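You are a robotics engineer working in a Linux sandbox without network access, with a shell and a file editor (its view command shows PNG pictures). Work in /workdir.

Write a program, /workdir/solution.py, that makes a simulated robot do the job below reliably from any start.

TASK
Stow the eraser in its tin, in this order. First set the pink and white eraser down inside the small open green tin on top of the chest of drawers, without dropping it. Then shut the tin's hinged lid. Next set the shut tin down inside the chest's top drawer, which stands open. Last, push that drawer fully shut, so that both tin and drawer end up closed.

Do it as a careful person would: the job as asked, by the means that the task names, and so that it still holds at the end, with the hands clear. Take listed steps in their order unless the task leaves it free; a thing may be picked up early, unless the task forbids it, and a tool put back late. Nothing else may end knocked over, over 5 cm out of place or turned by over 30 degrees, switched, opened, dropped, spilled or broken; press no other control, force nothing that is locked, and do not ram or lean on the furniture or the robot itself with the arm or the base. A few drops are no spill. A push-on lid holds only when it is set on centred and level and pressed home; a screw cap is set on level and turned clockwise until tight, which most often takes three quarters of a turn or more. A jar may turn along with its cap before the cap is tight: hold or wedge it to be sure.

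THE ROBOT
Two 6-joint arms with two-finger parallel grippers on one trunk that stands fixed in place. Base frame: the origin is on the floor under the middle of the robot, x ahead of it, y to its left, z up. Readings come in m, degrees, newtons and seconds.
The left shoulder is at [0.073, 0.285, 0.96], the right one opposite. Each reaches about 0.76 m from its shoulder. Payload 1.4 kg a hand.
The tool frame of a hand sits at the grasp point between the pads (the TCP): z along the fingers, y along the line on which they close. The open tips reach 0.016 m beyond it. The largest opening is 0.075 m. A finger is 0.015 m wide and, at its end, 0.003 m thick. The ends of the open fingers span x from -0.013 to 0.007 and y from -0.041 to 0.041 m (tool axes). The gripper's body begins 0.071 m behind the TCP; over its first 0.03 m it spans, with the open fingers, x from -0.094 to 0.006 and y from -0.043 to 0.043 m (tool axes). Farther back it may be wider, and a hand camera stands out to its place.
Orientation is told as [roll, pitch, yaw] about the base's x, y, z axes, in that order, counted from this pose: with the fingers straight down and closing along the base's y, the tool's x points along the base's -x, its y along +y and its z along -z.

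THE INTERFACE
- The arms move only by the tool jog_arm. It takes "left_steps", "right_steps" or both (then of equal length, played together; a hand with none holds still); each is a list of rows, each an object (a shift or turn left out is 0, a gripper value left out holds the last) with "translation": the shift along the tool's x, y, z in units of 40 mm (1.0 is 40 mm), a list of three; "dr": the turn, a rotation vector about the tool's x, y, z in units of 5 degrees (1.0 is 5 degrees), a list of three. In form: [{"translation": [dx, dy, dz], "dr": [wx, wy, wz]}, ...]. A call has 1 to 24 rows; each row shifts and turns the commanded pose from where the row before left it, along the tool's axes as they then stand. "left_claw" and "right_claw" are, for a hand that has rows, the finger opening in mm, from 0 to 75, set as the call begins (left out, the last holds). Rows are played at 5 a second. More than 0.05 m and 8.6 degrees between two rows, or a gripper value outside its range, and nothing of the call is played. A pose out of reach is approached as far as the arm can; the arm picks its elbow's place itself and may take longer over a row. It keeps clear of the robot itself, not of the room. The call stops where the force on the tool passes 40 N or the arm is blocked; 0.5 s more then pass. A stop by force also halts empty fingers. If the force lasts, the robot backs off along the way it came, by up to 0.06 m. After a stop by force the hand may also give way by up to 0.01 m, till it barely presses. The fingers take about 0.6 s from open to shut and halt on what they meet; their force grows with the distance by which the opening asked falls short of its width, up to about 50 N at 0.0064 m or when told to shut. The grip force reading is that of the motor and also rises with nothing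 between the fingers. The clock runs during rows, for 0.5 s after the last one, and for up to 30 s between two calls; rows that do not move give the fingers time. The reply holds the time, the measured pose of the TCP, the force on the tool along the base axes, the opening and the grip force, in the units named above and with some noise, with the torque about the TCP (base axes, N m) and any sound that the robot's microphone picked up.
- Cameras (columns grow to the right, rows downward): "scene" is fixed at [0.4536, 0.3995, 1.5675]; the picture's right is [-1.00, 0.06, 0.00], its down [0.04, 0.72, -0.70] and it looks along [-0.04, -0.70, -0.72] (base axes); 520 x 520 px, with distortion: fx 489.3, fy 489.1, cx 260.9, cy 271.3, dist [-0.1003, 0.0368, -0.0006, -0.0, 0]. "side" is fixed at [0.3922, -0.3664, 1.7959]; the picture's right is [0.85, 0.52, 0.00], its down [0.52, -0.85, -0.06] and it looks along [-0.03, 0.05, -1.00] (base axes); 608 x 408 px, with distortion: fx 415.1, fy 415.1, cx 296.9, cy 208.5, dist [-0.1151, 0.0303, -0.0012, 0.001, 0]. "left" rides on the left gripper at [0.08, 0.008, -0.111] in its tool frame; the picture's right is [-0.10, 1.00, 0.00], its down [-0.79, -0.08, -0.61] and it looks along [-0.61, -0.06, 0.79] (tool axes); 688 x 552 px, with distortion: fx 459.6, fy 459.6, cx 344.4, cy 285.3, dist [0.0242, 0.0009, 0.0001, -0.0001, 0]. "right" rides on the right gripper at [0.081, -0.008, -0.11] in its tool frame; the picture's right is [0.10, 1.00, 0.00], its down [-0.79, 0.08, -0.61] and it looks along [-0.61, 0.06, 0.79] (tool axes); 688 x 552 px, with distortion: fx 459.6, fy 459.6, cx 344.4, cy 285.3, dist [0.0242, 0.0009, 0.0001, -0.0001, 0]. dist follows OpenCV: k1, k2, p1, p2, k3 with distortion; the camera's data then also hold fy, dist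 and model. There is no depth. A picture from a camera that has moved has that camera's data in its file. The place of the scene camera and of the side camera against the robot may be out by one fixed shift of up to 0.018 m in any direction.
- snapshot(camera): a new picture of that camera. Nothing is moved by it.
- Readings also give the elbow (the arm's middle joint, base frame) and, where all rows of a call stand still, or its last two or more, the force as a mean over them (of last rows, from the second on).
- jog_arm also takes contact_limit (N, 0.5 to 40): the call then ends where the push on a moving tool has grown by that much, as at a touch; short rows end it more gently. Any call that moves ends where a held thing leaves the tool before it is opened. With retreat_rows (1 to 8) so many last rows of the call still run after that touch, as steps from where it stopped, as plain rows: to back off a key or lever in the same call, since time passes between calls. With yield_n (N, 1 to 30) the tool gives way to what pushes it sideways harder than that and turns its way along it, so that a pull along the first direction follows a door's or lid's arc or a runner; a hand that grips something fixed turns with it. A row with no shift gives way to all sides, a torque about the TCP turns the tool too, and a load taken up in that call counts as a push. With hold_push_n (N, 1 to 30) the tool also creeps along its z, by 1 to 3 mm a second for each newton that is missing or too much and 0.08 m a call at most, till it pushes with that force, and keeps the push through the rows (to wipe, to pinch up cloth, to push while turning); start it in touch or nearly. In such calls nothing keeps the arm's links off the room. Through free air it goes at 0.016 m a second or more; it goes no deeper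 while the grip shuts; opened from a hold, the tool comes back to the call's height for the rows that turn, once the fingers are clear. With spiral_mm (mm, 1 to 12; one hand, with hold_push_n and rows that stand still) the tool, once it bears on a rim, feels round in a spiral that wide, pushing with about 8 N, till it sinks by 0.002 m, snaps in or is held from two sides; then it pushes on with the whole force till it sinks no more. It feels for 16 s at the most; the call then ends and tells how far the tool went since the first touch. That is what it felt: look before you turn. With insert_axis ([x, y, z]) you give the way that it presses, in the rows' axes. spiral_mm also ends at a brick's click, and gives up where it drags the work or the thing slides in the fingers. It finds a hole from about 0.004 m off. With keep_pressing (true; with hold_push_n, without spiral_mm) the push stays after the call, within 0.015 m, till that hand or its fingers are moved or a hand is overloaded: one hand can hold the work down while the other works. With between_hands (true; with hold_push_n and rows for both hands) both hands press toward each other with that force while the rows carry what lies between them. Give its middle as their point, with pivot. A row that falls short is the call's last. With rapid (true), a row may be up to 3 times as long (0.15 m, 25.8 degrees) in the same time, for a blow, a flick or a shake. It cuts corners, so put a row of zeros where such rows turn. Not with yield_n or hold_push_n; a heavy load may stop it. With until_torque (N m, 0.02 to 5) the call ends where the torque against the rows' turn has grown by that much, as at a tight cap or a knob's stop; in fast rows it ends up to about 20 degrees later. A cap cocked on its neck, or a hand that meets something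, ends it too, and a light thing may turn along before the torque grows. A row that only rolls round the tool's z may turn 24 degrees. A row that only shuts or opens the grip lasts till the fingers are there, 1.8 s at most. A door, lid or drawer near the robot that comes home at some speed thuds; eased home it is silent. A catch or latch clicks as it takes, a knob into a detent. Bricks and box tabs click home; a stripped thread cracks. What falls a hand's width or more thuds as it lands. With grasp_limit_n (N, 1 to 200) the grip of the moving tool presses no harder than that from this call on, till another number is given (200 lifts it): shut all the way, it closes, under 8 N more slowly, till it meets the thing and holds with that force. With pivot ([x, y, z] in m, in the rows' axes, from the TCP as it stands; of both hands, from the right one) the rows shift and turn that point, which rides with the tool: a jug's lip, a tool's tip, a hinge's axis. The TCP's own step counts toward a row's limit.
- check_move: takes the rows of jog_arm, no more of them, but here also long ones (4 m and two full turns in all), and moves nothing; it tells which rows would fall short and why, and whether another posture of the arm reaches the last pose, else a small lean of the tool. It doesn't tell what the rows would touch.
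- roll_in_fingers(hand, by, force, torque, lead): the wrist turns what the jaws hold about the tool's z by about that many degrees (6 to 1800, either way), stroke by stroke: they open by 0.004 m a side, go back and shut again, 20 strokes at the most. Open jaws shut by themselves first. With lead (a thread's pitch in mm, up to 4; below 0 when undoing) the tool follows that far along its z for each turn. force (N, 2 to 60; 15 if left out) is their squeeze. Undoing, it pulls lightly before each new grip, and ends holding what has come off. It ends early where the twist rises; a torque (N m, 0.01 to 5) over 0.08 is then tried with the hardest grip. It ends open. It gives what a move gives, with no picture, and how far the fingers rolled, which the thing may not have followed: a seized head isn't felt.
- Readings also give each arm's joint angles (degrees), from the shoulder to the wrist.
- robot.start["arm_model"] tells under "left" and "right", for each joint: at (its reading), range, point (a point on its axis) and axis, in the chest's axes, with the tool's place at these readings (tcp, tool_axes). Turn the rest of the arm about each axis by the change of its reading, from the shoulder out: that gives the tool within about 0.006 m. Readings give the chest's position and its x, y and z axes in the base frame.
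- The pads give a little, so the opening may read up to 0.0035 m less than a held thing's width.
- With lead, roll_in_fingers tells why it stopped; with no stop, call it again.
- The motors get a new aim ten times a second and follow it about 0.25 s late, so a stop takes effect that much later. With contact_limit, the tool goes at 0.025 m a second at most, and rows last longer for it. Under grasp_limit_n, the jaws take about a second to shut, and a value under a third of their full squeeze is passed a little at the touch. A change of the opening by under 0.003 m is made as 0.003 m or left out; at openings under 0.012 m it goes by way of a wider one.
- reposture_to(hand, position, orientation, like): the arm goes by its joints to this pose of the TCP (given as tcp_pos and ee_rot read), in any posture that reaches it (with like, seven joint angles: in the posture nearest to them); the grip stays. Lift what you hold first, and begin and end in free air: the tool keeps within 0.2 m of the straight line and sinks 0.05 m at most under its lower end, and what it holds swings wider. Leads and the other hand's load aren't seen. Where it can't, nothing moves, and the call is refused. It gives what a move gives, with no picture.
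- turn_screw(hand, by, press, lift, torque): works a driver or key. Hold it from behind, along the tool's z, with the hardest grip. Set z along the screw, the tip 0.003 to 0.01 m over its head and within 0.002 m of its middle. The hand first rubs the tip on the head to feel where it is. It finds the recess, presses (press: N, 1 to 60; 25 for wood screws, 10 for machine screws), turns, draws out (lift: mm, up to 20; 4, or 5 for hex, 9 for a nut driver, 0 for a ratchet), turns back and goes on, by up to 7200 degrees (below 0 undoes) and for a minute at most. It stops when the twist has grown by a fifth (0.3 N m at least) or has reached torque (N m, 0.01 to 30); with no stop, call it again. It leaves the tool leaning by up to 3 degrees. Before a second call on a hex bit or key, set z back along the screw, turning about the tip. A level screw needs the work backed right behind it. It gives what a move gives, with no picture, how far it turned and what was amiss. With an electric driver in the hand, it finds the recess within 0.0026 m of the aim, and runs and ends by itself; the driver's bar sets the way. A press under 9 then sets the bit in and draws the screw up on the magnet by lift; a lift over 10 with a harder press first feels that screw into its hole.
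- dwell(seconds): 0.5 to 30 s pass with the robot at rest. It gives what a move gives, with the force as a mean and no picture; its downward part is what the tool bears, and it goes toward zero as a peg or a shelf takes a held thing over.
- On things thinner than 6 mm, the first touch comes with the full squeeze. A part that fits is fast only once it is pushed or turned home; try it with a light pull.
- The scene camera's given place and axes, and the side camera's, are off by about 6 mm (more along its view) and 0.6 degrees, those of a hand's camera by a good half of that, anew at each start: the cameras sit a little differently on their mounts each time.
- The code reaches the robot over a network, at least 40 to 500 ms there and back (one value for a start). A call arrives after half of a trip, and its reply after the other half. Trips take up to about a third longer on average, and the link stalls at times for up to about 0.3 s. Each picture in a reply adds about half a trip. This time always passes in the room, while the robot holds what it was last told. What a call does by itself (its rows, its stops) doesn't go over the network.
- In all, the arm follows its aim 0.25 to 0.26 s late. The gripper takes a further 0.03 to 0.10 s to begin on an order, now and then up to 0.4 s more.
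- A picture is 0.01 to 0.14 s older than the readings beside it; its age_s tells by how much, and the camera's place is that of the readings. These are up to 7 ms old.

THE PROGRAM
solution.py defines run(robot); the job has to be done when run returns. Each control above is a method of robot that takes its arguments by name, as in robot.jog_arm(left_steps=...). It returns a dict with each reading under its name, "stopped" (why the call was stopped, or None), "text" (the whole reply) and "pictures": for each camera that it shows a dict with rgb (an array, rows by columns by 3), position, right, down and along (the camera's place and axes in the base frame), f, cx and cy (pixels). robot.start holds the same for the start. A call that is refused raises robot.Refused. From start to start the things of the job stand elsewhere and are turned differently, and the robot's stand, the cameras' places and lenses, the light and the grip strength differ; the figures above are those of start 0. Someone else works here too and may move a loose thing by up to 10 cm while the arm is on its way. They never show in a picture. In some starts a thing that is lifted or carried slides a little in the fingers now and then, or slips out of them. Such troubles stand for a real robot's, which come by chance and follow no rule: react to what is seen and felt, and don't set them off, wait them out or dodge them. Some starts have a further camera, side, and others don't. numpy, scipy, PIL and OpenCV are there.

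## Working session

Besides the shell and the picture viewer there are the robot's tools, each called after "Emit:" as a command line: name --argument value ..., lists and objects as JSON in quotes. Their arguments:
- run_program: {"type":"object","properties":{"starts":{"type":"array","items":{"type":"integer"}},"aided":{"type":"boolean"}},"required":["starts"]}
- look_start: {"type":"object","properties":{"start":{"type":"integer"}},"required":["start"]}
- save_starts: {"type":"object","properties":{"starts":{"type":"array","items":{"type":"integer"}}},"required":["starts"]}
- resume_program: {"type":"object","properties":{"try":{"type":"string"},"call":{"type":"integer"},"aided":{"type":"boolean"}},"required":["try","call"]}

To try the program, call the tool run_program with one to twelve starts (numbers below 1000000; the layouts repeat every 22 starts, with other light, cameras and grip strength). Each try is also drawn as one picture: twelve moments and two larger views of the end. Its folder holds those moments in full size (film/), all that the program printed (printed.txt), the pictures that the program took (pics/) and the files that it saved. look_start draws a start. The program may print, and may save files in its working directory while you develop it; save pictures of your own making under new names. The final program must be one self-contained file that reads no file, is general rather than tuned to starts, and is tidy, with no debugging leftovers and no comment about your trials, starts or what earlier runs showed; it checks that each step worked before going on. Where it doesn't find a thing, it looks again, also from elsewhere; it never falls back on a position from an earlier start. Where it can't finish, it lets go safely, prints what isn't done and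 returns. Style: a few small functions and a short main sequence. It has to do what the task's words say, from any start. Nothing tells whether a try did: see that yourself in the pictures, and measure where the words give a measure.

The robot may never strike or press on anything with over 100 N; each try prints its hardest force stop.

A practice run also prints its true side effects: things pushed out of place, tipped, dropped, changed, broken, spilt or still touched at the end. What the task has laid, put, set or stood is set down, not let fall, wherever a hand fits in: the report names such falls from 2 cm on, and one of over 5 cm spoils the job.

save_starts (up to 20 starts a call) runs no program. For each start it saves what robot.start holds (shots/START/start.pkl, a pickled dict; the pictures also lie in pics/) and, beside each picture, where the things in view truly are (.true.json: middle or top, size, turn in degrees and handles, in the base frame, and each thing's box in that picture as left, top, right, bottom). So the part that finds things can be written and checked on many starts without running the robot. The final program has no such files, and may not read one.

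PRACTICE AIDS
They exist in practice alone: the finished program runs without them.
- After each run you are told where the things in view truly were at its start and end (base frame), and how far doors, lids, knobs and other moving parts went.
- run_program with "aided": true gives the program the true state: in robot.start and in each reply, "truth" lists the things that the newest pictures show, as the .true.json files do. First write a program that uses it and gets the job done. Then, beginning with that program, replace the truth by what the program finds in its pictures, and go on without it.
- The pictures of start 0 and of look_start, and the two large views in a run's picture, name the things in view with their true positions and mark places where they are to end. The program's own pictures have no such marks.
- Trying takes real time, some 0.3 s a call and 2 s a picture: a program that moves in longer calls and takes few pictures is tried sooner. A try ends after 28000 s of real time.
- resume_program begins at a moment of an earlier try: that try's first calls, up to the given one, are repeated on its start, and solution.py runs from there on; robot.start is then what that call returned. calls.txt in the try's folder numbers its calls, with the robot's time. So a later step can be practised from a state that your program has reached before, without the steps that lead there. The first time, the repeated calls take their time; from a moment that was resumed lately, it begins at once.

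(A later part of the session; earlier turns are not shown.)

View /workdir/dev/m0.png

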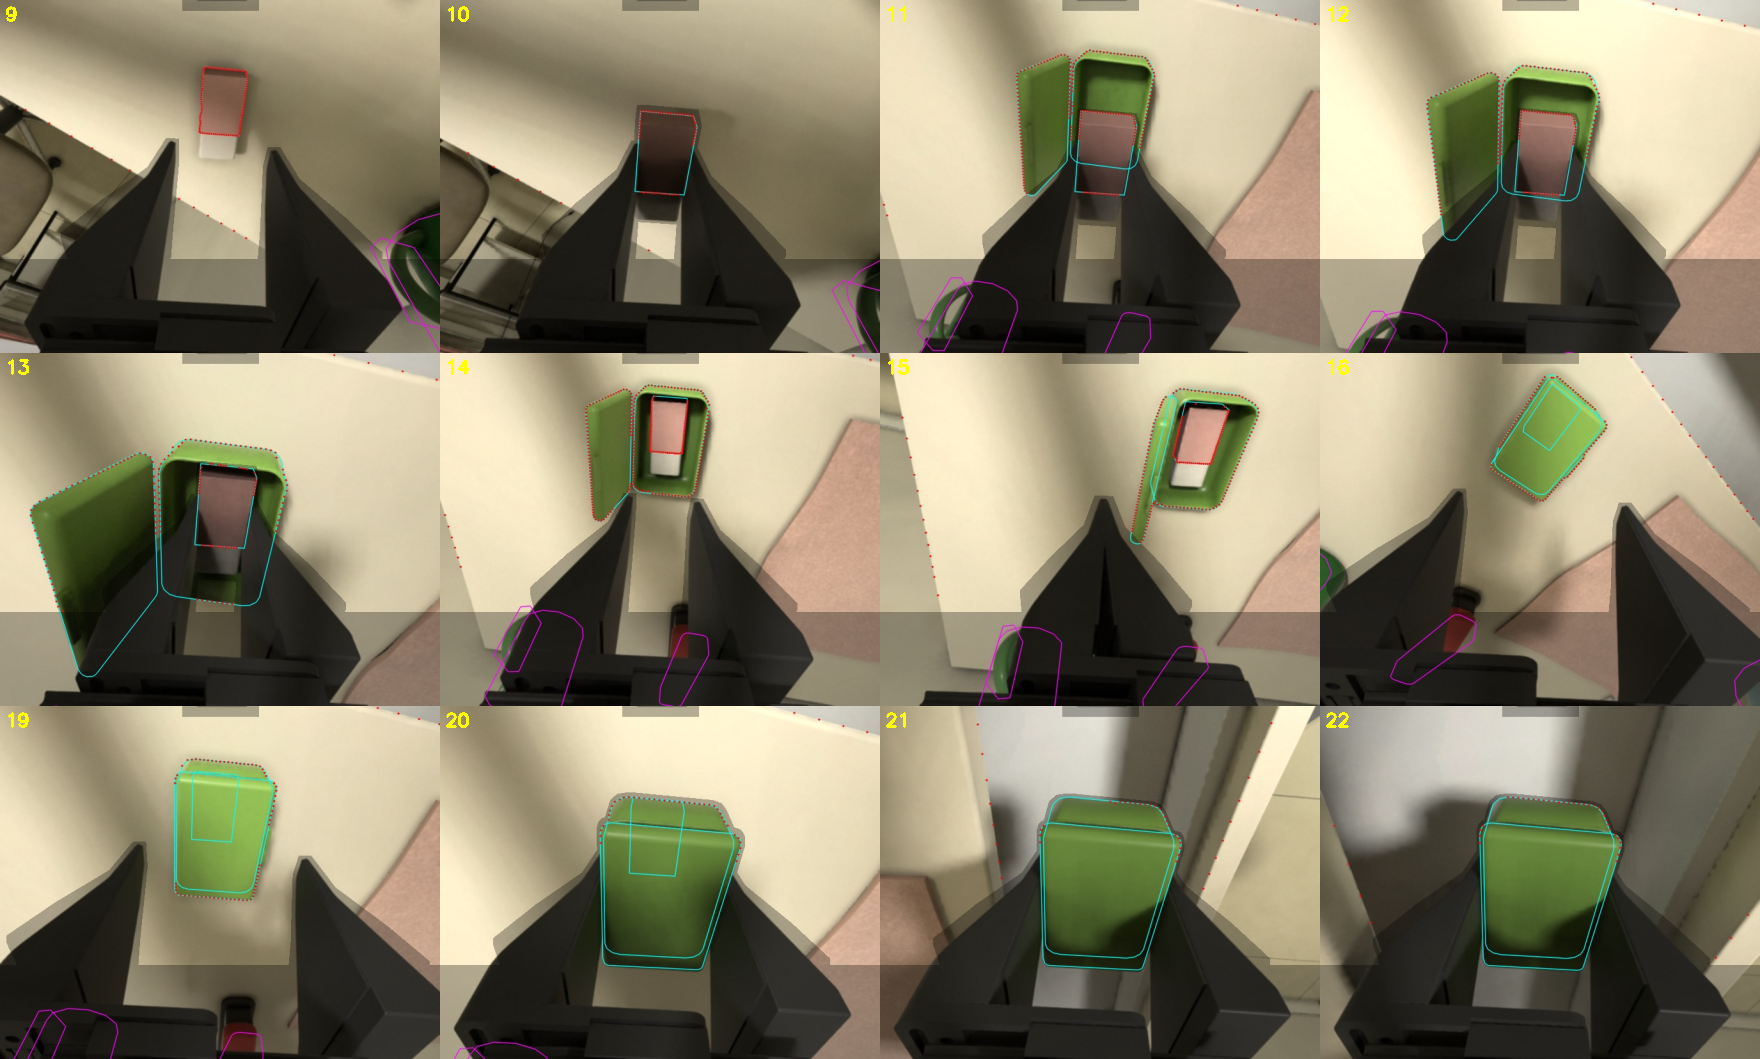

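```bash
cd /workdir; cat dev/mk.sh; wc -l src/*.py dev/hook.py; cat src/a_geom.py src/b_vision.py
```

```text
#!/bin/bash
cd /workdir; cat src/[a-z]_*.py > dev/sol.py; cat dev/sol.py dev/hook.py > solution.py; python -m py_compile solution.py
  153 src/a_geom.py
  109 src/b_vision.py
   92 src/c_match.py
  212 src/d_scene.py
  170 src/e_arm.py
  302 src/f_job.py
   64 dev/hook.py
 1102 total
"""Stow the eraser in its tin, shut the lid, set the tin in the drawer and push the drawer shut.

Lengths are in metres and angles in degrees; a pose is a 4 x 4 matrix.
"""
import itertools
import math

import cv2
import numpy as np
from scipy.spatial.transform import Rotation


# ---------------------------------------------------------------- geometry

def pose(x=0.0, y=0.0, z=0.0, roll=0.0, pitch=0.0, yaw=0.0):
    """A shift, and turns about the fixed x, y and z axes in that order."""
    a, b, c = math.radians(roll), math.radians(pitch), math.radians(yaw)
    sa, ca, sb, cb, sc, cc = math.sin(a), math.cos(a), math.sin(b), math.cos(b), math.sin(c), math.cos(c)
    return np.array([[cb * cc, sa * sb * cc - ca * sc, ca * sb * cc + sa * sc, x],
                     [cb * sc, sa * sb * sc + ca * cc, ca * sb * sc - sa * cc, y],
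                     [-sb, sa * cb, ca * cb, z],
                     [0.0, 0.0, 0.0, 1.0]])


def unpose(frame):
    return np.r_[frame[:3, 3], Rotation.from_matrix(frame[:3, :3]).as_euler("xyz", degrees=True)]


def carry(frame, points):
    return np.asarray(points) @ frame[:3, :3].T + frame[:3, 3]


def step_between(a, b):
    """Shift and rotation vector that lead from pose a to pose b, in a's axes."""
    step = inv(a) @ b
    return step[:3, 3], np.degrees(cv2.Rodrigues(step[:3, :3].copy())[0].ravel())


def ramp(value, zero, one):
    return np.clip((value - zero) / (one - zero), 0, 1)


def wrap(angle, period=360):
    return (angle + period / 2) % period - period / 2


inv = np.linalg.inv
DOWN = pose(pitch=180)


class Box:
    """A box with rounded upright corners and, if asked, a rounded foot and brim."""

    def __init__(self, xs, ys, zs, corner=0.0, foot=0.0, brim=0.0):
        self.centre = np.mean([xs, ys, zs], axis=1)
        self.half = np.ptp([xs, ys, zs], axis=1) / 2
        self.corner = corner
        around = np.radians(np.linspace(0, 90, 4) + np.c_[0:360:90]).ravel()
        quarter = np.repeat([[1, 1], [-1, 1], [-1, -1], [1, -1]], 4, axis=0)
        rings = []
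        for side, radius in ((-1, foot), (1, brim)):
            for tilt in np.radians([0, 45, 90]):
                out = (corner - radius * (1 - np.sin(tilt))) * np.c_[np.cos(around), np.sin(around)]
                height = side * (self.half[2] - radius * (1 - np.cos(tilt)))
                rings.append(np.c_[quarter * (self.half[:2] - corner) + out, np.full(16, height)])
        self.points = self.centre + np.unique(np.vstack(rings).round(6), axis=0)

    def distance(self, points):
        """Distance of the points from the surface, below zero inside."""
        x, y, z = (np.abs(points - self.centre) - self.half + [self.corner, self.corner, 0]).T
        flat = np.hypot(x.clip(0), y.clip(0)) + np.maximum(x, y).clip(max=0) - self.corner
        return np.hypot(flat.clip(0), z.clip(0)) + np.maximum(flat, z).clip(max=0)


# ---------------------------------------------------------------- shapes of the things

CHEST_HEIGHT = 0.80
# The chest's frame sits in the middle of its top's front edge, x pointing into the chest.
CHEST_TOP = Box((0, 0.448), (-0.4, 0.4), (-0.019, 0))
DRAWER_FRONT = Box((0.013, 0.030), (-0.39, 0.39), (-0.19, -0.0244))
DRAWER_FLOOR = -0.147
DRAWER_WALLS = [Box((0.030, 0.042), (-0.356, 0.356), (-0.19, -0.055)),
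                Box((0.030, 0.4), (-0.356, -0.3435), (-0.19, -0.055)),
                Box((0.030, 0.4), (0.3435, 0.356), (-0.19, -0.055))]
TIN = Box((-0.0369, 0.0369), (-0.0245, 0.0245), (0, 0.026), 0.0076, foot=0.004)
TIN_FLOOR = 0.002
HINGE = pose(0, 0.025, 0.026)
LID = Box((-0.0372, 0.0372), (-0.0499, -0.0001), (0.0005, 0.0083), 0.0035, 0.003, 0.003)
LID_OPEN = 105
ERASER = Box((-0.0275, 0.0275), (-0.012, 0.012), (0, 0.012))
PINK_PART = Box((-0.008, 0.0279), (-0.0121, 0.0121), (0, 0.0126))
SHAPES = {"tin": [TIN], "eraser": [PINK_PART],
          "mug": [Box((-0.04, 0.04), (-0.04, 0.04), (0, 0.095), 0.04), Box((0.04, 0.072), (-0.006, 0.006), (0.02, 0.08))],
          "stapler": [Box((-0.07, 0.07), (-0.015, 0.015), (0.035, 0.053), 0.008)],
          "bowl": [Box((-0.078, 0.078), (-0.078, 0.078), (0, 0.061), 0.078, foot=0.03)]}


def parts(name, state):
    """The boxes of a thing, each with its pose. A state is a pose's six numbers and an opening."""
    frame = pose(*state[:6])
    found = [(frame, box) for box in SHAPES[name]]
    if name == "tin":
        found.append((frame @ HINGE @ pose(roll=-state[6]), LID))
    return found


def bulk(name, state):
    """Like parts, but with the whole eraser instead of its pink part."""
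    return [(pose(*state[:6]), ERASER)] if name == "eraser" else parts(name, state)


# ---------------------------------------------------------------- shape of the arm

SHOULDER = {"left": pose(0.06, 0.3, 0.96), "right": pose(0.06, -0.3, 0.96)}
UPPER_ARM, FOREARM, WRIST, TOOL = 0.264, (-0.06, 0.245), 0.074, pose(0.044, 0, 0.1663)
JOINT_RANGE = np.array([[-140, -88, 25, -88, -88, -118], [140, 118, 175, 88, 88, 118]])
FINGER_TIP = 0.0154
# Sections of a finger in the tool frame: z, back and front x, thickness.
FINGER = [(FINGER_TIP, -0.006, 0.0051, 0.0028), (-0.008, -0.029, 0.005, 0.0071),
          (-0.030, -0.060, 0.0065, 0.018), (-0.045, -0.098, 0.0065, 0.025), (-0.07, -0.098, 0.0065, 0.025)]


def links(hand, q):
    """Poses of the shoulder, elbow, forearm's end, wrist and tool."""
    shoulder = SHOULDER[hand] @ pose(yaw=q[0]) @ pose(0.02, pitch=q[1])
    elbow = shoulder @ pose(z=UPPER_ARM, pitch=q[2])
    forearm = elbow @ pose(FOREARM[0], 0, FOREARM[1], pitch=q[3])
    wrist = forearm @ pose(z=WRIST, roll=q[4])
    return shoulder, elbow, forearm, wrist, wrist @ pose(yaw=q[5]) @ TOOL


def joints_for(hand, tool):
    """Joint angles that give this pose of the tool, or None if it is too far away."""
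    wrist = inv(SHOULDER[hand]) @ tool @ inv(TOOL)
    swing = math.degrees(math.atan2(wrist[1, 3], wrist[0, 3]))
    m = pose(yaw=-swing) @ wrist
    lean = math.atan2(m[0, 2], m[2, 2])
    x, z = m[0, 3] - 0.02 - WRIST * math.sin(lean), m[2, 3] - WRIST * math.cos(lean)
    forearm = math.hypot(*FOREARM)
    bend = (x * x + z * z - UPPER_ARM ** 2 - forearm ** 2) / (2 * UPPER_ARM * forearm)
    if abs(bend) >= 1:
        return None
    bend = math.acos(bend)
    lift = math.atan2(x, z) - math.atan2(forearm * math.sin(bend), UPPER_ARM + forearm * math.cos(bend))
    bend -= math.atan2(*FOREARM)
    angles = [lift, bend, lean - lift - bend, -math.asin(np.clip(m[1, 2], -1, 1)), math.atan2(m[1, 0], m[1, 1])]
    return np.r_[swing, np.degrees(angles[:2]), wrap(np.degrees(angles[2:]))]


def finger_corners(side, width, sections):
    return np.array([[x, side * (width / 2 + y), z] for z, back, front, thickness in sections
                     for x in (back, front) for y in (0, thickness)])


# ---------------------------------------------------------------- pictures

class Picture:
    """A camera picture with its lens, its stated pose and a map of each thing's colour."""

    def __init__(self, camera, data):
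        self.camera = camera
        self.frame = np.vstack([np.c_[data["right"], data["down"], data["along"], data["position"]], [0, 0, 0, 1]])
        self.focal = np.array([data["f"], data.get("fy", data["f"])])
        self.middle = np.array([data["cx"], data["cy"]])
        self.dist = np.array(data.get("dist", np.zeros(5)), float)
        self.rgb = cv2.GaussianBlur(data["rgb"].astype(np.float32), (0, 0), 0.8)
        self.size = np.array(self.rgb.shape[1::-1])
        self.clear = np.ones(self.rgb.shape[:2], np.float32)
        self.colour = colour_maps(cv2.GaussianBlur(self.rgb, (0, 0), 0.8))

    def pixels(self, points):
        """Pixels of points given in the camera's frame."""
        x, y = (points[:, :2] / points[:, 2:].clip(0.01)).clip(-2, 2).T
        k1, k2, p1, p2 = self.dist[:4]
        r = x * x + y * y
        gain = 1 + r * (k1 + r * k2)
        return self.middle + self.focal * np.stack([x * gain + 2 * p1 * x * y + p2 * (r + 2 * x * x),
                                                    y * gain + 2 * p2 * x * y + p1 * (r + 2 * y * y)], axis=1)

    def point_at(self, camera, pixel, height):
        """Where the ray of a pixel comes down to a height, seen from this pose of the camera."""
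        flat = cv2.undistortPoints(np.reshape((pixel - self.middle) / self.focal, (1, 1, 2)), np.eye(3), self.dist)
        ray = camera[:3, :3] @ np.r_[flat.ravel(), 1]
        return camera[:3, 3] + ray * (height - camera[2, 3]) / min(ray[2], -0.05)


def colour_maps(rgb):
    """How well each pixel fits each thing, judged against the wood that fills most of a picture."""
    red, green, blue = np.moveaxis(rgb + 4, -1, 0)
    a, b, light = np.log(red / green), np.log(blue / green), rgb.mean(axis=-1)
    bright = light >= np.percentile(light, 55)
    counts, a_bins, b_bins = np.histogram2d(a[bright], b[bright], (30, 45), [(-0.1, 0.2), (-0.5, -0.05)])
    i, j = np.unravel_index(cv2.GaussianBlur(counts, (0, 0), 1.5).argmax(), counts.shape)
    b = b - float(b_bins[j] + 0.005)
    a = a - float(a_bins[i] + 0.005) + 0.22 * b
    lime, crimson = ramp(1.1 * a - b, -0.06, 0.02), ramp(a, 0.35, 0.55)
    return {"tin": ramp(-a, 0.1, 0.26) * lime,
            "mug": ramp(-a, 0.15, 0.35) * ramp(-b, 0.05, 0.2) * (1 - 0.55 * lime),
            "bowl": ramp(-a, 0.1, 0.2) * ramp(b, 0, 0.1),
            "stapler": crimson,
            "eraser": ramp(a, 0.05, 0.13) * ramp(b, -0.3, -0.2) * (1 - crimson),
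            "white": np.log(blue) - 0.7 * np.log(green),
            "finger": -np.log(light + 5),
            "chest": np.log(((red + green) / 2 - blue).clip(0) + 0.1 * light + 4)}


def sample(image, pixels, outside=None):
    x, y = np.moveaxis(np.atleast_2d(pixels).astype(np.float32), -1, 0)
    border = cv2.BORDER_REPLICATE if outside is None else cv2.BORDER_CONSTANT
    return cv2.remap(image, np.atleast_2d(x).copy(), np.atleast_2d(y).copy(), cv2.INTER_LINEAR, None, border, outside or 0)


def paint(image, pixels, value):
    cv2.fillConvexPoly(image, cv2.convexHull(np.int32(pixels * 8)), value, cv2.LINE_8, 3)


def chest_edges(state, eye):
    """Edges of the chest seen from a point: (how far each rides with the drawer, points, way to the wood)."""
    x, y, _ = carry(inv(pose(*state[:6])), eye)
    depth, width, thickness = 2 * CHEST_TOP.half
    outer, inner, top = DRAWER_FRONT.points[:, 0].min(), DRAWER_FRONT.points[:, 0].max(), DRAWER_FRONT.points[:, 2].max()
    across = np.outer(np.linspace(-0.48, 0.48, 60), [0, width, 0])
    along = np.outer(np.linspace(0.03, 0.97, 30), [depth, 0, 0])
    return [(0, across - [0, 0, thickness * (x < 0)], (1, 0, 0)),
            (0, across[::3] + [depth, 0, 0], (-1, 0, 0)),
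            (0, along - [0, width / 2, thickness * (y < -width / 2)], (0, 1, 0)),
            (0, along[::2] + [0, width / 2, -thickness * (y > width / 2)], (0, -1, 0)),
            (1, across + [inner, 0, top], (-1, 0, 0)),
            (1, across[::2] + [outer, 0, top], (1, 0, 0))]


def find_chest(picture, camera, cell=0.005):
    """Search all poses and drawer openings for the one whose edges show best: (score, state)."""
    size, rim = 400, 125
    corner = np.array([0.45, 0.0]) - cell * size / 2
    grid = corner + cell * np.mgrid[:size, :size].reshape(2, -1).T
    slopes, best = {}, (0, None)

    def slope(z):
        if z not in slopes:
            pixels = picture.pixels(carry(inv(camera), np.c_[grid, np.full(len(grid), CHEST_HEIGHT + z)]))
            wood = sample(picture.colour["chest"], pixels.reshape(size, size, 2))
            seen = sample(picture.clear, pixels.reshape(size, size, 2), 0)
            slopes[z] = np.array(np.gradient(cv2.GaussianBlur(wood, (0, 0), 0.8))) * seen
        return slopes[z]

    for yaw in np.arange(-75, 75, 1.0):
        turn = pose(yaw=yaw)
        votes = np.zeros((2, size - 2 * rim + 60, size - 2 * rim + 60), np.float32)
        for rides, points, way in chest_edges([0.45, 0, CHEST_HEIGHT, 0, 0, yaw], camera[:3, 3]):
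            dx, dy = slope(points[0, 2])
            wx, wy, _ = map(float, carry(turn, way))
            edge = np.tanh(15 * (wx * dx + wy * dy - np.abs(wy * dx - wx * dy)).clip(0))
            for i, j in np.rint(carry(turn, points - [0.17 * rides, 0, 0])[:, :2] / cell).astype(int) + rim - 30:
                votes[rides] += edge[i:i + votes.shape[1], j:j + votes.shape[1]] if min(i, j) >= 0 and max(i, j) <= 2 * rim - 60 else 0
        for extra in range(-14, 21):
            i, j = 30 - np.rint(extra * turn[:2, 0]).astype(int)
            total = votes[0, 30:-30, 30:-30] + votes[1, i:i + size - 2 * rim, j:j + size - 2 * rim]
            if total.max() > best[0]:
                place = corner + cell * (rim + np.array(np.unravel_index(total.argmax(), total.shape)))
                best = total.max(), np.r_[place, CHEST_HEIGHT, 0, 0, yaw, 0.17 + extra * cell]
    return best
```

```bash
cd /workdir; cat src/c_match.py src/d_scene.py
```

```text
def blobs(picture, name):
    """Middle and area of the patches of a thing's colour."""
    mask = np.uint8(picture.colour[name] * picture.clear > 0.5)
    _, _, stats, middles = cv2.connectedComponentsWithStats(cv2.morphologyEx(mask, cv2.MORPH_CLOSE, np.ones((5, 5))))
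    return [(middle, area) for middle, area in zip(middles[1:], stats[1:, 4]) if area > 20]


def match_outline(picture, camera, name, states, least_seen):
    """Slide each state's silhouette over the colour map, near where it falls: (score, best state moved there)."""
    eye = inv(camera)
    points = np.vstack([carry(frame, box.points) for frame, box in parts(name, states[0])])
    middle = np.r_[states[0][:2], points[:, 2].mean()]
    pixel = picture.pixels(carry(eye, [middle]))[0]
    zoom = 26 * np.linalg.norm(middle - camera[:3, 3]) / picture.focal[0] / np.linalg.norm(points - middle, axis=1).max()
    window = pixel + (np.dstack(np.mgrid[:112, :112][::-1]) - 56) / zoom
    clear = sample(picture.clear, window, 0)
    patch = (2 * sample(picture.colour[name], window) - 1) * clear
    best = (0, states[0])
    for state in states:
        inside = np.zeros((72, 72), np.float32)
        for frame, box in parts(name, state):
            paint(inside, (picture.pixels(carry(eye @ frame, box.points)) - pixel) * zoom + 36, 1)
        ring = cv2.dilate(inside, np.ones((11, 11))) - inside
        if name == "mug":
            mouth = SHAPES[name][0].points
            paint(inside, (picture.pixels(carry(eye @ pose(*state[:6]), mouth[mouth[:, 2] > 0])) - pixel) * zoom + 36, 0)
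        template = (inside / max(inside.sum(), 1) - ring / max(ring.sum(), 1)) / 2
        seen = cv2.matchTemplate(clear, np.abs(template), cv2.TM_CCORR).clip(least_seen)
        _, score, _, shift = cv2.minMaxLoc(cv2.matchTemplate(patch, template, cv2.TM_CCORR) / seen)
        if score > best[0]:
            best = score, np.r_[picture.point_at(camera, pixel + (np.array(shift) - 20) / zoom, middle[2])[:2], state[2:]]
    return best


def right_way_round(picture, camera, state, last_yaw):
    """The eraser's state, turned round about its pink part if the other end is the white one."""
    other = np.r_[unpose(pose(*state[:6]) @ pose(2 * PINK_PART.centre[0], yaw=180)), 0]
    spots = np.array([[x, y, 0.012] for x in (-0.023, -0.018, -0.013) for y in (-0.006, 0, 0.006)])
    ends = [picture.pixels(carry(inv(camera) @ pose(*s[:6]), spots)) for s in (state, other)]
    seen = all(sample(picture.clear, end, 0).mean() > 0.6 for end in ends)
    whiteness = [np.median(sample(picture.colour["white"], end)) for end in ends]
    lead = (whiteness[0] - whiteness[1]) * seen + 0.03 * math.cos(math.radians(state[5] - last_yaw))
    return state if lead > 0 else other


def outline(picture, eye, solids):
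    """Points along the silhouette of convex solids: (solid's index, point in its frame, inward way in the picture)."""
    hulls, found = [], []
    for frame, points in solids:
        pixels = picture.pixels(carry(eye @ frame, points)).astype(np.float32)
        order = cv2.convexHull(pixels, returnPoints=False).ravel()
        order = np.r_[order, order[0]]
        hulls.append((pixels[order], points[order]))
    for index, (pixels, points) in enumerate(hulls):
        steps = np.diff(pixels, axis=0)
        run = np.r_[0, np.cumsum(np.linalg.norm(steps, axis=1))]
        for at in np.arange(1, run[-1], max(3, run[-1] / 100)):
            i = np.searchsorted(run, at) - 1
            share = (at - run[i]) / (run[i + 1] - run[i])
            pixel = tuple(map(float, pixels[i] + share * steps[i]))
            if all(cv2.pointPolygonTest(other, pixel, True) < -4 for other, _ in hulls if other is not pixels):
                found.append((index, *(points[i] + share * (points[i + 1] - points[i])),
                              *(steps[i, ::-1] * [-1, 1] / (run[i + 1] - run[i]))))
    found = np.reshape(found, (-1, 6))
    return found[:, 0].astype(int), found[:, 1:4], found[:, 4:]


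def snap_to_edges(picture, name, clear, pixels, inward, reach):
    """Find the edge near each pixel, after the common shift that suits all best: (edge pixels, which were found)."""
    offsets = np.arange(-reach - 7, reach + 8)
    line = pixels[:, None] + offsets[:, None] * inward[:, None]
    sideways = inward[:, None, ::-1] * [1.5, -1.5]
    rgb, colour = (sum(sample(image, line + k * sideways) for k in (-1, 0, 1)) / 3
                   for image in (picture.rgb, picture.colour[name]))
    slope = np.linalg.norm(rgb[:, 4:-2] - rgb[:, 2:-4], axis=-1)
    strength = np.sqrt(slope * ramp(colour[:, 6:] - colour[:, :-6], 0.1, 0.6))
    clear = sample(clear, line, 0)
    strength *= np.minimum(clear[:, 6:], clear[:, :-6])
    offsets, rows = offsets[3:-3], np.arange(len(pixels))
    shifts = np.mgrid[-reach:reach + 1, -reach:reach + 1].reshape(2, -1).T
    shifts = shifts[np.linalg.norm(shifts, axis=1) <= reach]
    blurred = cv2.GaussianBlur(strength, (0, 1), 1 + reach / 8)
    votes = blurred[rows, np.rint(shifts @ inward.T).astype(int) + reach + 4].sum(axis=1)
    expected = inward @ shifts[np.argmax(votes * (1 - 0.2 * np.sum(shifts ** 2, axis=1) / reach ** 2))]
    peaks = (slope[:, 1:-1] >= slope[:, :-2]) & (slope[:, 1:-1] >= slope[:, 2:])
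    weight = strength[:, 1:-1] * peaks * np.exp(-((offsets[1:-1] - expected[:, None]) / (3 + reach / 3)) ** 2)
    at = weight.argmax(axis=1) + 1
    before, peak, after = (slope[rows, at + k] for k in (-1, 0, 1))
    offset = offsets[at] + np.clip((after - before) / np.maximum(4 * peak - 2 * before - 2 * after, 1e-6), -0.5, 0.5)
    return pixels + offset[:, None] * inward, weight.max(axis=1) > 1.5


# ---------------------------------------------------------------- what is known about the scene

# One row of seven numbers each: errors of the joint readings, of the hand camera's mount, of the single view and of
# the fixed cameras; then the chest in the base frame, and the things in the chest's frame or in the hand that holds them.
ROWS = ["joints", "mount", "view", "scene", "side", "chest", "tin", "eraser", "mug", "stapler", "bowl"]
ROW = {name: index for index, name in enumerate(ROWS)}
MOVED = {"tin": [0.1, 0.1, 0, 0, 0, 90, 40], "eraser": [0.1, 0.1, 0, 0, 0, 90]}
SLID = [0.01, 0, 0.01, 0, 15, 0]


def spread(name, sigmas):
    """A covariance with these standard deviations in one row."""
    table = np.zeros((len(ROWS), 7))
    table[ROW[name], :len(sigmas)] = sigmas
    return np.diag(table.ravel() ** 2)


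def place_points(frames, part, points):
    return np.einsum("nij,nj->ni", np.array(frames)[part, :3], np.c_[points, np.ones(len(points))])


class Scene:
    """A Kalman filter that fits the things, and the arm's and cameras' errors, to the edges in each picture."""

    def __init__(self):
        self.mean = np.zeros((len(ROWS), 7))
        self.cov = (spread("joints", [3] * 6) + spread("mount", [0.003, 0.003, 0.005] + [0.3] * 3)
                    + spread("scene", [0.015] * 3 + [0.6] * 3) + spread("side", [0.015] * 3 + [0.6] * 3))
        self.known, self.seen, self.steady = set(), set(), set()
        self.held = self.arm = None

    def __getitem__(self, name):
        return self.mean[ROW[name]]

    def frame(self, name):
        return pose(*self[name][:6])

    def tool(self):
        return inv(self.frame("chest")) @ links(self.arm.hand, self.arm.q + self["joints"][:6])[-1]

    def reset(self, name, state, sigmas):
        """Start a row's estimate afresh."""
        row = slice(7 * ROW[name], 7 * ROW[name] + 7)
        self.cov[row] = self.cov[:, row] = 0
        self.cov += spread(name, sigmas)
        self.mean[ROW[name]] = state
        self.known.add(name)

    def poses(self, picture, mean):
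        """True pose of the picture's camera, and of the tool if it carries that camera, in the chest's frame."""
        base, view = inv(pose(*mean[ROW["chest"], :6])), pose(*mean[ROW["view"], :6])
        if picture.camera in ROW:
            return base @ picture.frame @ pose(*mean[ROW[picture.camera], :6]) @ view, None
        true, read = (links(self.arm.hand, self.arm.q + k * mean[ROW["joints"], :6])[-1] for k in (1, 0))
        tool = base @ true @ inv(read) @ picture.frame @ inv(self.arm.mount) @ view
        return tool @ self.arm.mount @ pose(*mean[ROW["mount"], :6]), tool

    def frames(self, picture, mean, names):
        """For each name, the poses of its parts in the camera's frame."""
        camera, tool = self.poses(picture, mean)
        eye, frames = inv(camera), {}
        for name in names:
            if name == "finger":
                frames[name] = [eye @ tool] * 2
            elif name == "chest":
                frames[name] = [eye, eye @ pose(-mean[ROW[name], 6])]
            else:
                parent = eye @ tool @ DOWN if name == self.held else eye
                frames[name] = [parent @ frame for frame, _ in parts(name, mean[ROW[name]])]
        return frames

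    def hide_hand(self, picture):
        """Mark what the fingers and the held thing cover. Returns the masks for these two themselves."""
        camera, tool = self.poses(picture, self.mean)
        eye, hidden = inv(camera) @ tool, np.zeros(picture.clear.shape, np.uint8)
        grow = np.ones((11, 11) if "finger" in self.known else (41, 41))
        for side, i in itertools.product((-1, 1), range(3)):
            paint(hidden, picture.pixels(carry(eye, finger_corners(side, self.arm.width, FINGER[i:i + 2]))), 1)
        hidden[410:] = hidden[:12, 290:400] = 1
        masks = {"finger": np.ones_like(picture.clear), self.held: np.float32(1 - cv2.dilate(hidden, grow))}
        if self.held:
            for frame, box in bulk(self.held, self[self.held]):
                paint(hidden, picture.pixels(carry(eye @ DOWN @ frame, box.points)), 1)
        picture.clear[:] = 1 - cv2.dilate(hidden, grow)
        return masks

    def spot(self, picture, name):
        """Search the picture for a thing, where it was and at each patch of its colour: (score, state)."""
        camera, _ = self.poses(picture, self.mean)
        last, box = self[name], SHAPES[name][0]
        lids = (LID_OPEN, 0) if name == "tin" else (0,)
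        found = [(0, last)]
        if name in self.known and name in MOVED and carry(inv(camera), last[:3])[2] > 0.05:
            score, state = match_outline(picture, camera, name, [last + [0, 0, 0, 0, 0, yaw, 0] for yaw in (0, -6, 6)], 0.45)
            found.append((score + 0.08, state))
        for pixel, area in blobs(picture, name):
            point = picture.point_at(camera, pixel, box.centre[2])
            size = area * (np.linalg.norm(point - camera[:3, 3]) / picture.focal[0]) ** 2 / np.prod(2 * box.half[:2])
            if -0.03 < point[0] < 0.48 and abs(point[1]) < 0.43 and 0.1 < size < 4:
                for step in (20, 6) if name in MOVED else (20,):
                    states = [np.r_[point[:2], 0, 0, 0, yaw, lid] for yaw in range(0, 360, step) for lid in lids]
                    score, point = match_outline(picture, camera, name, states, 0.9 if name in MOVED else 0.7)
                    if score < 0.4:
                        break
                found.append((score, point))
        score, state = max(found, key=lambda match: match[0])
        if name == "eraser":
            state = right_way_round(picture, camera, state, last[5])
        return score, np.r_[state[:5], last[5] + wrap(state[5] - last[5], 180 if name == "tin" and state[6] == 0 else 360), state[6]]

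    def marks(self, picture, name, frames, clear, reach):
        """Pair points on a thing's edges with the edges in the picture: (part, point, way across, pixel found)."""
        if name == "chest":
            edges = chest_edges(np.zeros(6), inv(frames[0])[:3, 3])
            part = np.concatenate([[rides] * len(points) for rides, points, _ in edges])
            points = np.vstack([points for _, points, _ in edges])
            ways = np.vstack([[way] * len(points) for _, points, way in edges])
            pixels = picture.pixels(place_points(frames, part, points))
            along = picture.pixels(place_points(frames, part, points + 0.001 * np.cross(ways, [0, 0, 1]))) - pixels
            inward = along[:, ::-1] * [1, -1] / (np.linalg.norm(along, axis=1)[:, None] + 1e-9)
            inward *= np.sign(np.sum(inward * (picture.pixels(place_points(frames, part, points + 0.001 * ways)) - pixels), axis=1))[:, None]
        else:
            corners = ([finger_corners(side, self.arm.width, FINGER[:2]) for side in (-1, 1)] if name == "finger"
                       else [box.points for _, box in parts(name, self[name])])
            part, points, inward = outline(picture, np.eye(4), list(zip(frames, corners)))
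        local = place_points(frames, part, points)
        pixels = picture.pixels(local)
        keep = (local[:, 2] > 0.05) & np.all((pixels > 0) & (pixels < picture.size), axis=1)
        if name == "finger":
            keep &= points[:, 2] > -0.006
        if keep.any():
            pixels[keep], keep[keep.copy()] = snap_to_edges(picture, name, clear, pixels[keep], inward[keep], reach)
        return part[keep], points[keep], inward[keep], pixels[keep]

    def measure(self, picture, mean, names, masks, reach):
        """Misfit of the edges at this estimate, its slope against the estimate, and whose edge each is."""
        frames = self.frames(picture, mean, names)
        wide = {"finger": 3, self.held: 3, "chest": 2} if reach > 4 else {}
        marks = {name: self.marks(picture, name, frames[name], masks.get(name, picture.clear), reach * wide.get(name, 1))
                 for name in names}

        def misfit(estimate):
            frames = self.frames(picture, estimate, names)
            return np.concatenate([np.sum((picture.pixels(place_points(frames[name], part, points)) - found) * inward, axis=1)
                                   for name, (part, points, inward, found) in marks.items()])

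        error = misfit(mean)
        slope = np.zeros((len(error), mean.size))
        for index in np.flatnonzero(np.diag(self.cov)):
            nudged = mean.copy()
            nudged.flat[index] += 1e-5
            slope[:, index] = (misfit(nudged) - error) / 1e-5
        self.debug = marks
        return error, slope, np.repeat(names, [len(mark[0]) for mark in marks.values()])

    def solve(self, cov, guess, error, slope):
        """The Kalman step from this prior covariance: (cost, mean, covariance)."""
        surprise = -error - slope @ (self.mean - guess).ravel()
        basis, slope = np.linalg.qr(slope)
        surprise = basis.T @ surprise
        total = inv(slope @ cov @ slope.T + np.eye(len(slope)))
        gain = cov @ slope.T @ total
        keep = np.eye(len(cov)) - gain @ slope
        return surprise @ total @ surprise, self.mean + (gain @ surprise).reshape(guess.shape), keep @ cov @ keep.T + gain @ gain.T

    def update(self, picture, chest=True):
        """Take in a picture. Afterwards `seen` holds what it showed and `steady` what was where it was expected."""
        on_hand = picture.camera not in ROW
        self.reset("view", 0, [0.0012] * 3 + [0.25] * 3)
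        masks = self.hide_hand(picture) if on_hand else {}
        starts, self.scores = {}, {}
        for name in SHAPES:
            score, state = (0, None) if name == self.held else self.spot(picture, name)
            self.scores[name] = score
            if name in MOVED and score > 0.68:
                starts[name] = state
            if (name in starts and name not in self.known) or (name not in MOVED and score > 0.45):
                self.reset(name, state, MOVED.get(name, []))
        guess = self.mean.copy()
        for name, state in starts.items():
            guess[ROW[name]] = state
        freed = {name: spread(name, MOVED[name]) for name in starts}
        if on_hand and self.held:
            freed[self.held] = spread(self.held, SLID)
        names = list(freed) + ["chest"] * chest + ["finger"] * (on_hand and "finger" not in self.known)
        self.seen = self.steady = set()
        for reach, scale in ((12, 4), (8, 2), (4, 1), (3, 0.7), (3, 0.7)):
            error, slope, owner = self.measure(picture, guess, names, masks, reach) if names else ([], 0, 0)
            if len(error) < 10:
                return
            weight = 1 / (1.2 * (1 + (owner == "chest")))
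            left = error * (reach <= 4)
            for _ in range(3):
                robust = weight / np.sqrt(1 + (left / scale) ** 2)
                rows = error * robust, slope * robust[:, None]
                _, better, _ = self.solve(self.cov + sum(freed.values()), guess, *rows)
                left = error + slope @ (better - guess).ravel()
            at, guess = guess, better
        fits = {name: np.sum((owner == name) & (np.abs(left) < 1.2)) for name in names}
        self.fit = {name: (int(np.sum(owner == name)), int(fits[name])) for name in names}
        options = []
        for moved in itertools.chain(*(itertools.combinations(freed, n) for n in range(len(freed) + 1))):
            cost, mean, cov = self.solve(self.cov + sum(freed[name] for name in moved), at, *rows)
            options.append((cost + 20 * len(moved), moved, mean, cov))
        self.costs = [int(o[0]) for o in options]
        _, moved, self.mean, self.cov = min(options, key=lambda option: option[0])
        self.seen = {name for name in names if fits[name] > (20 if on_hand else 5)}
        self.steady = self.seen - set(moved)
        if fits.get("finger", 0) > 50:
            self.known.add("finger")
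```

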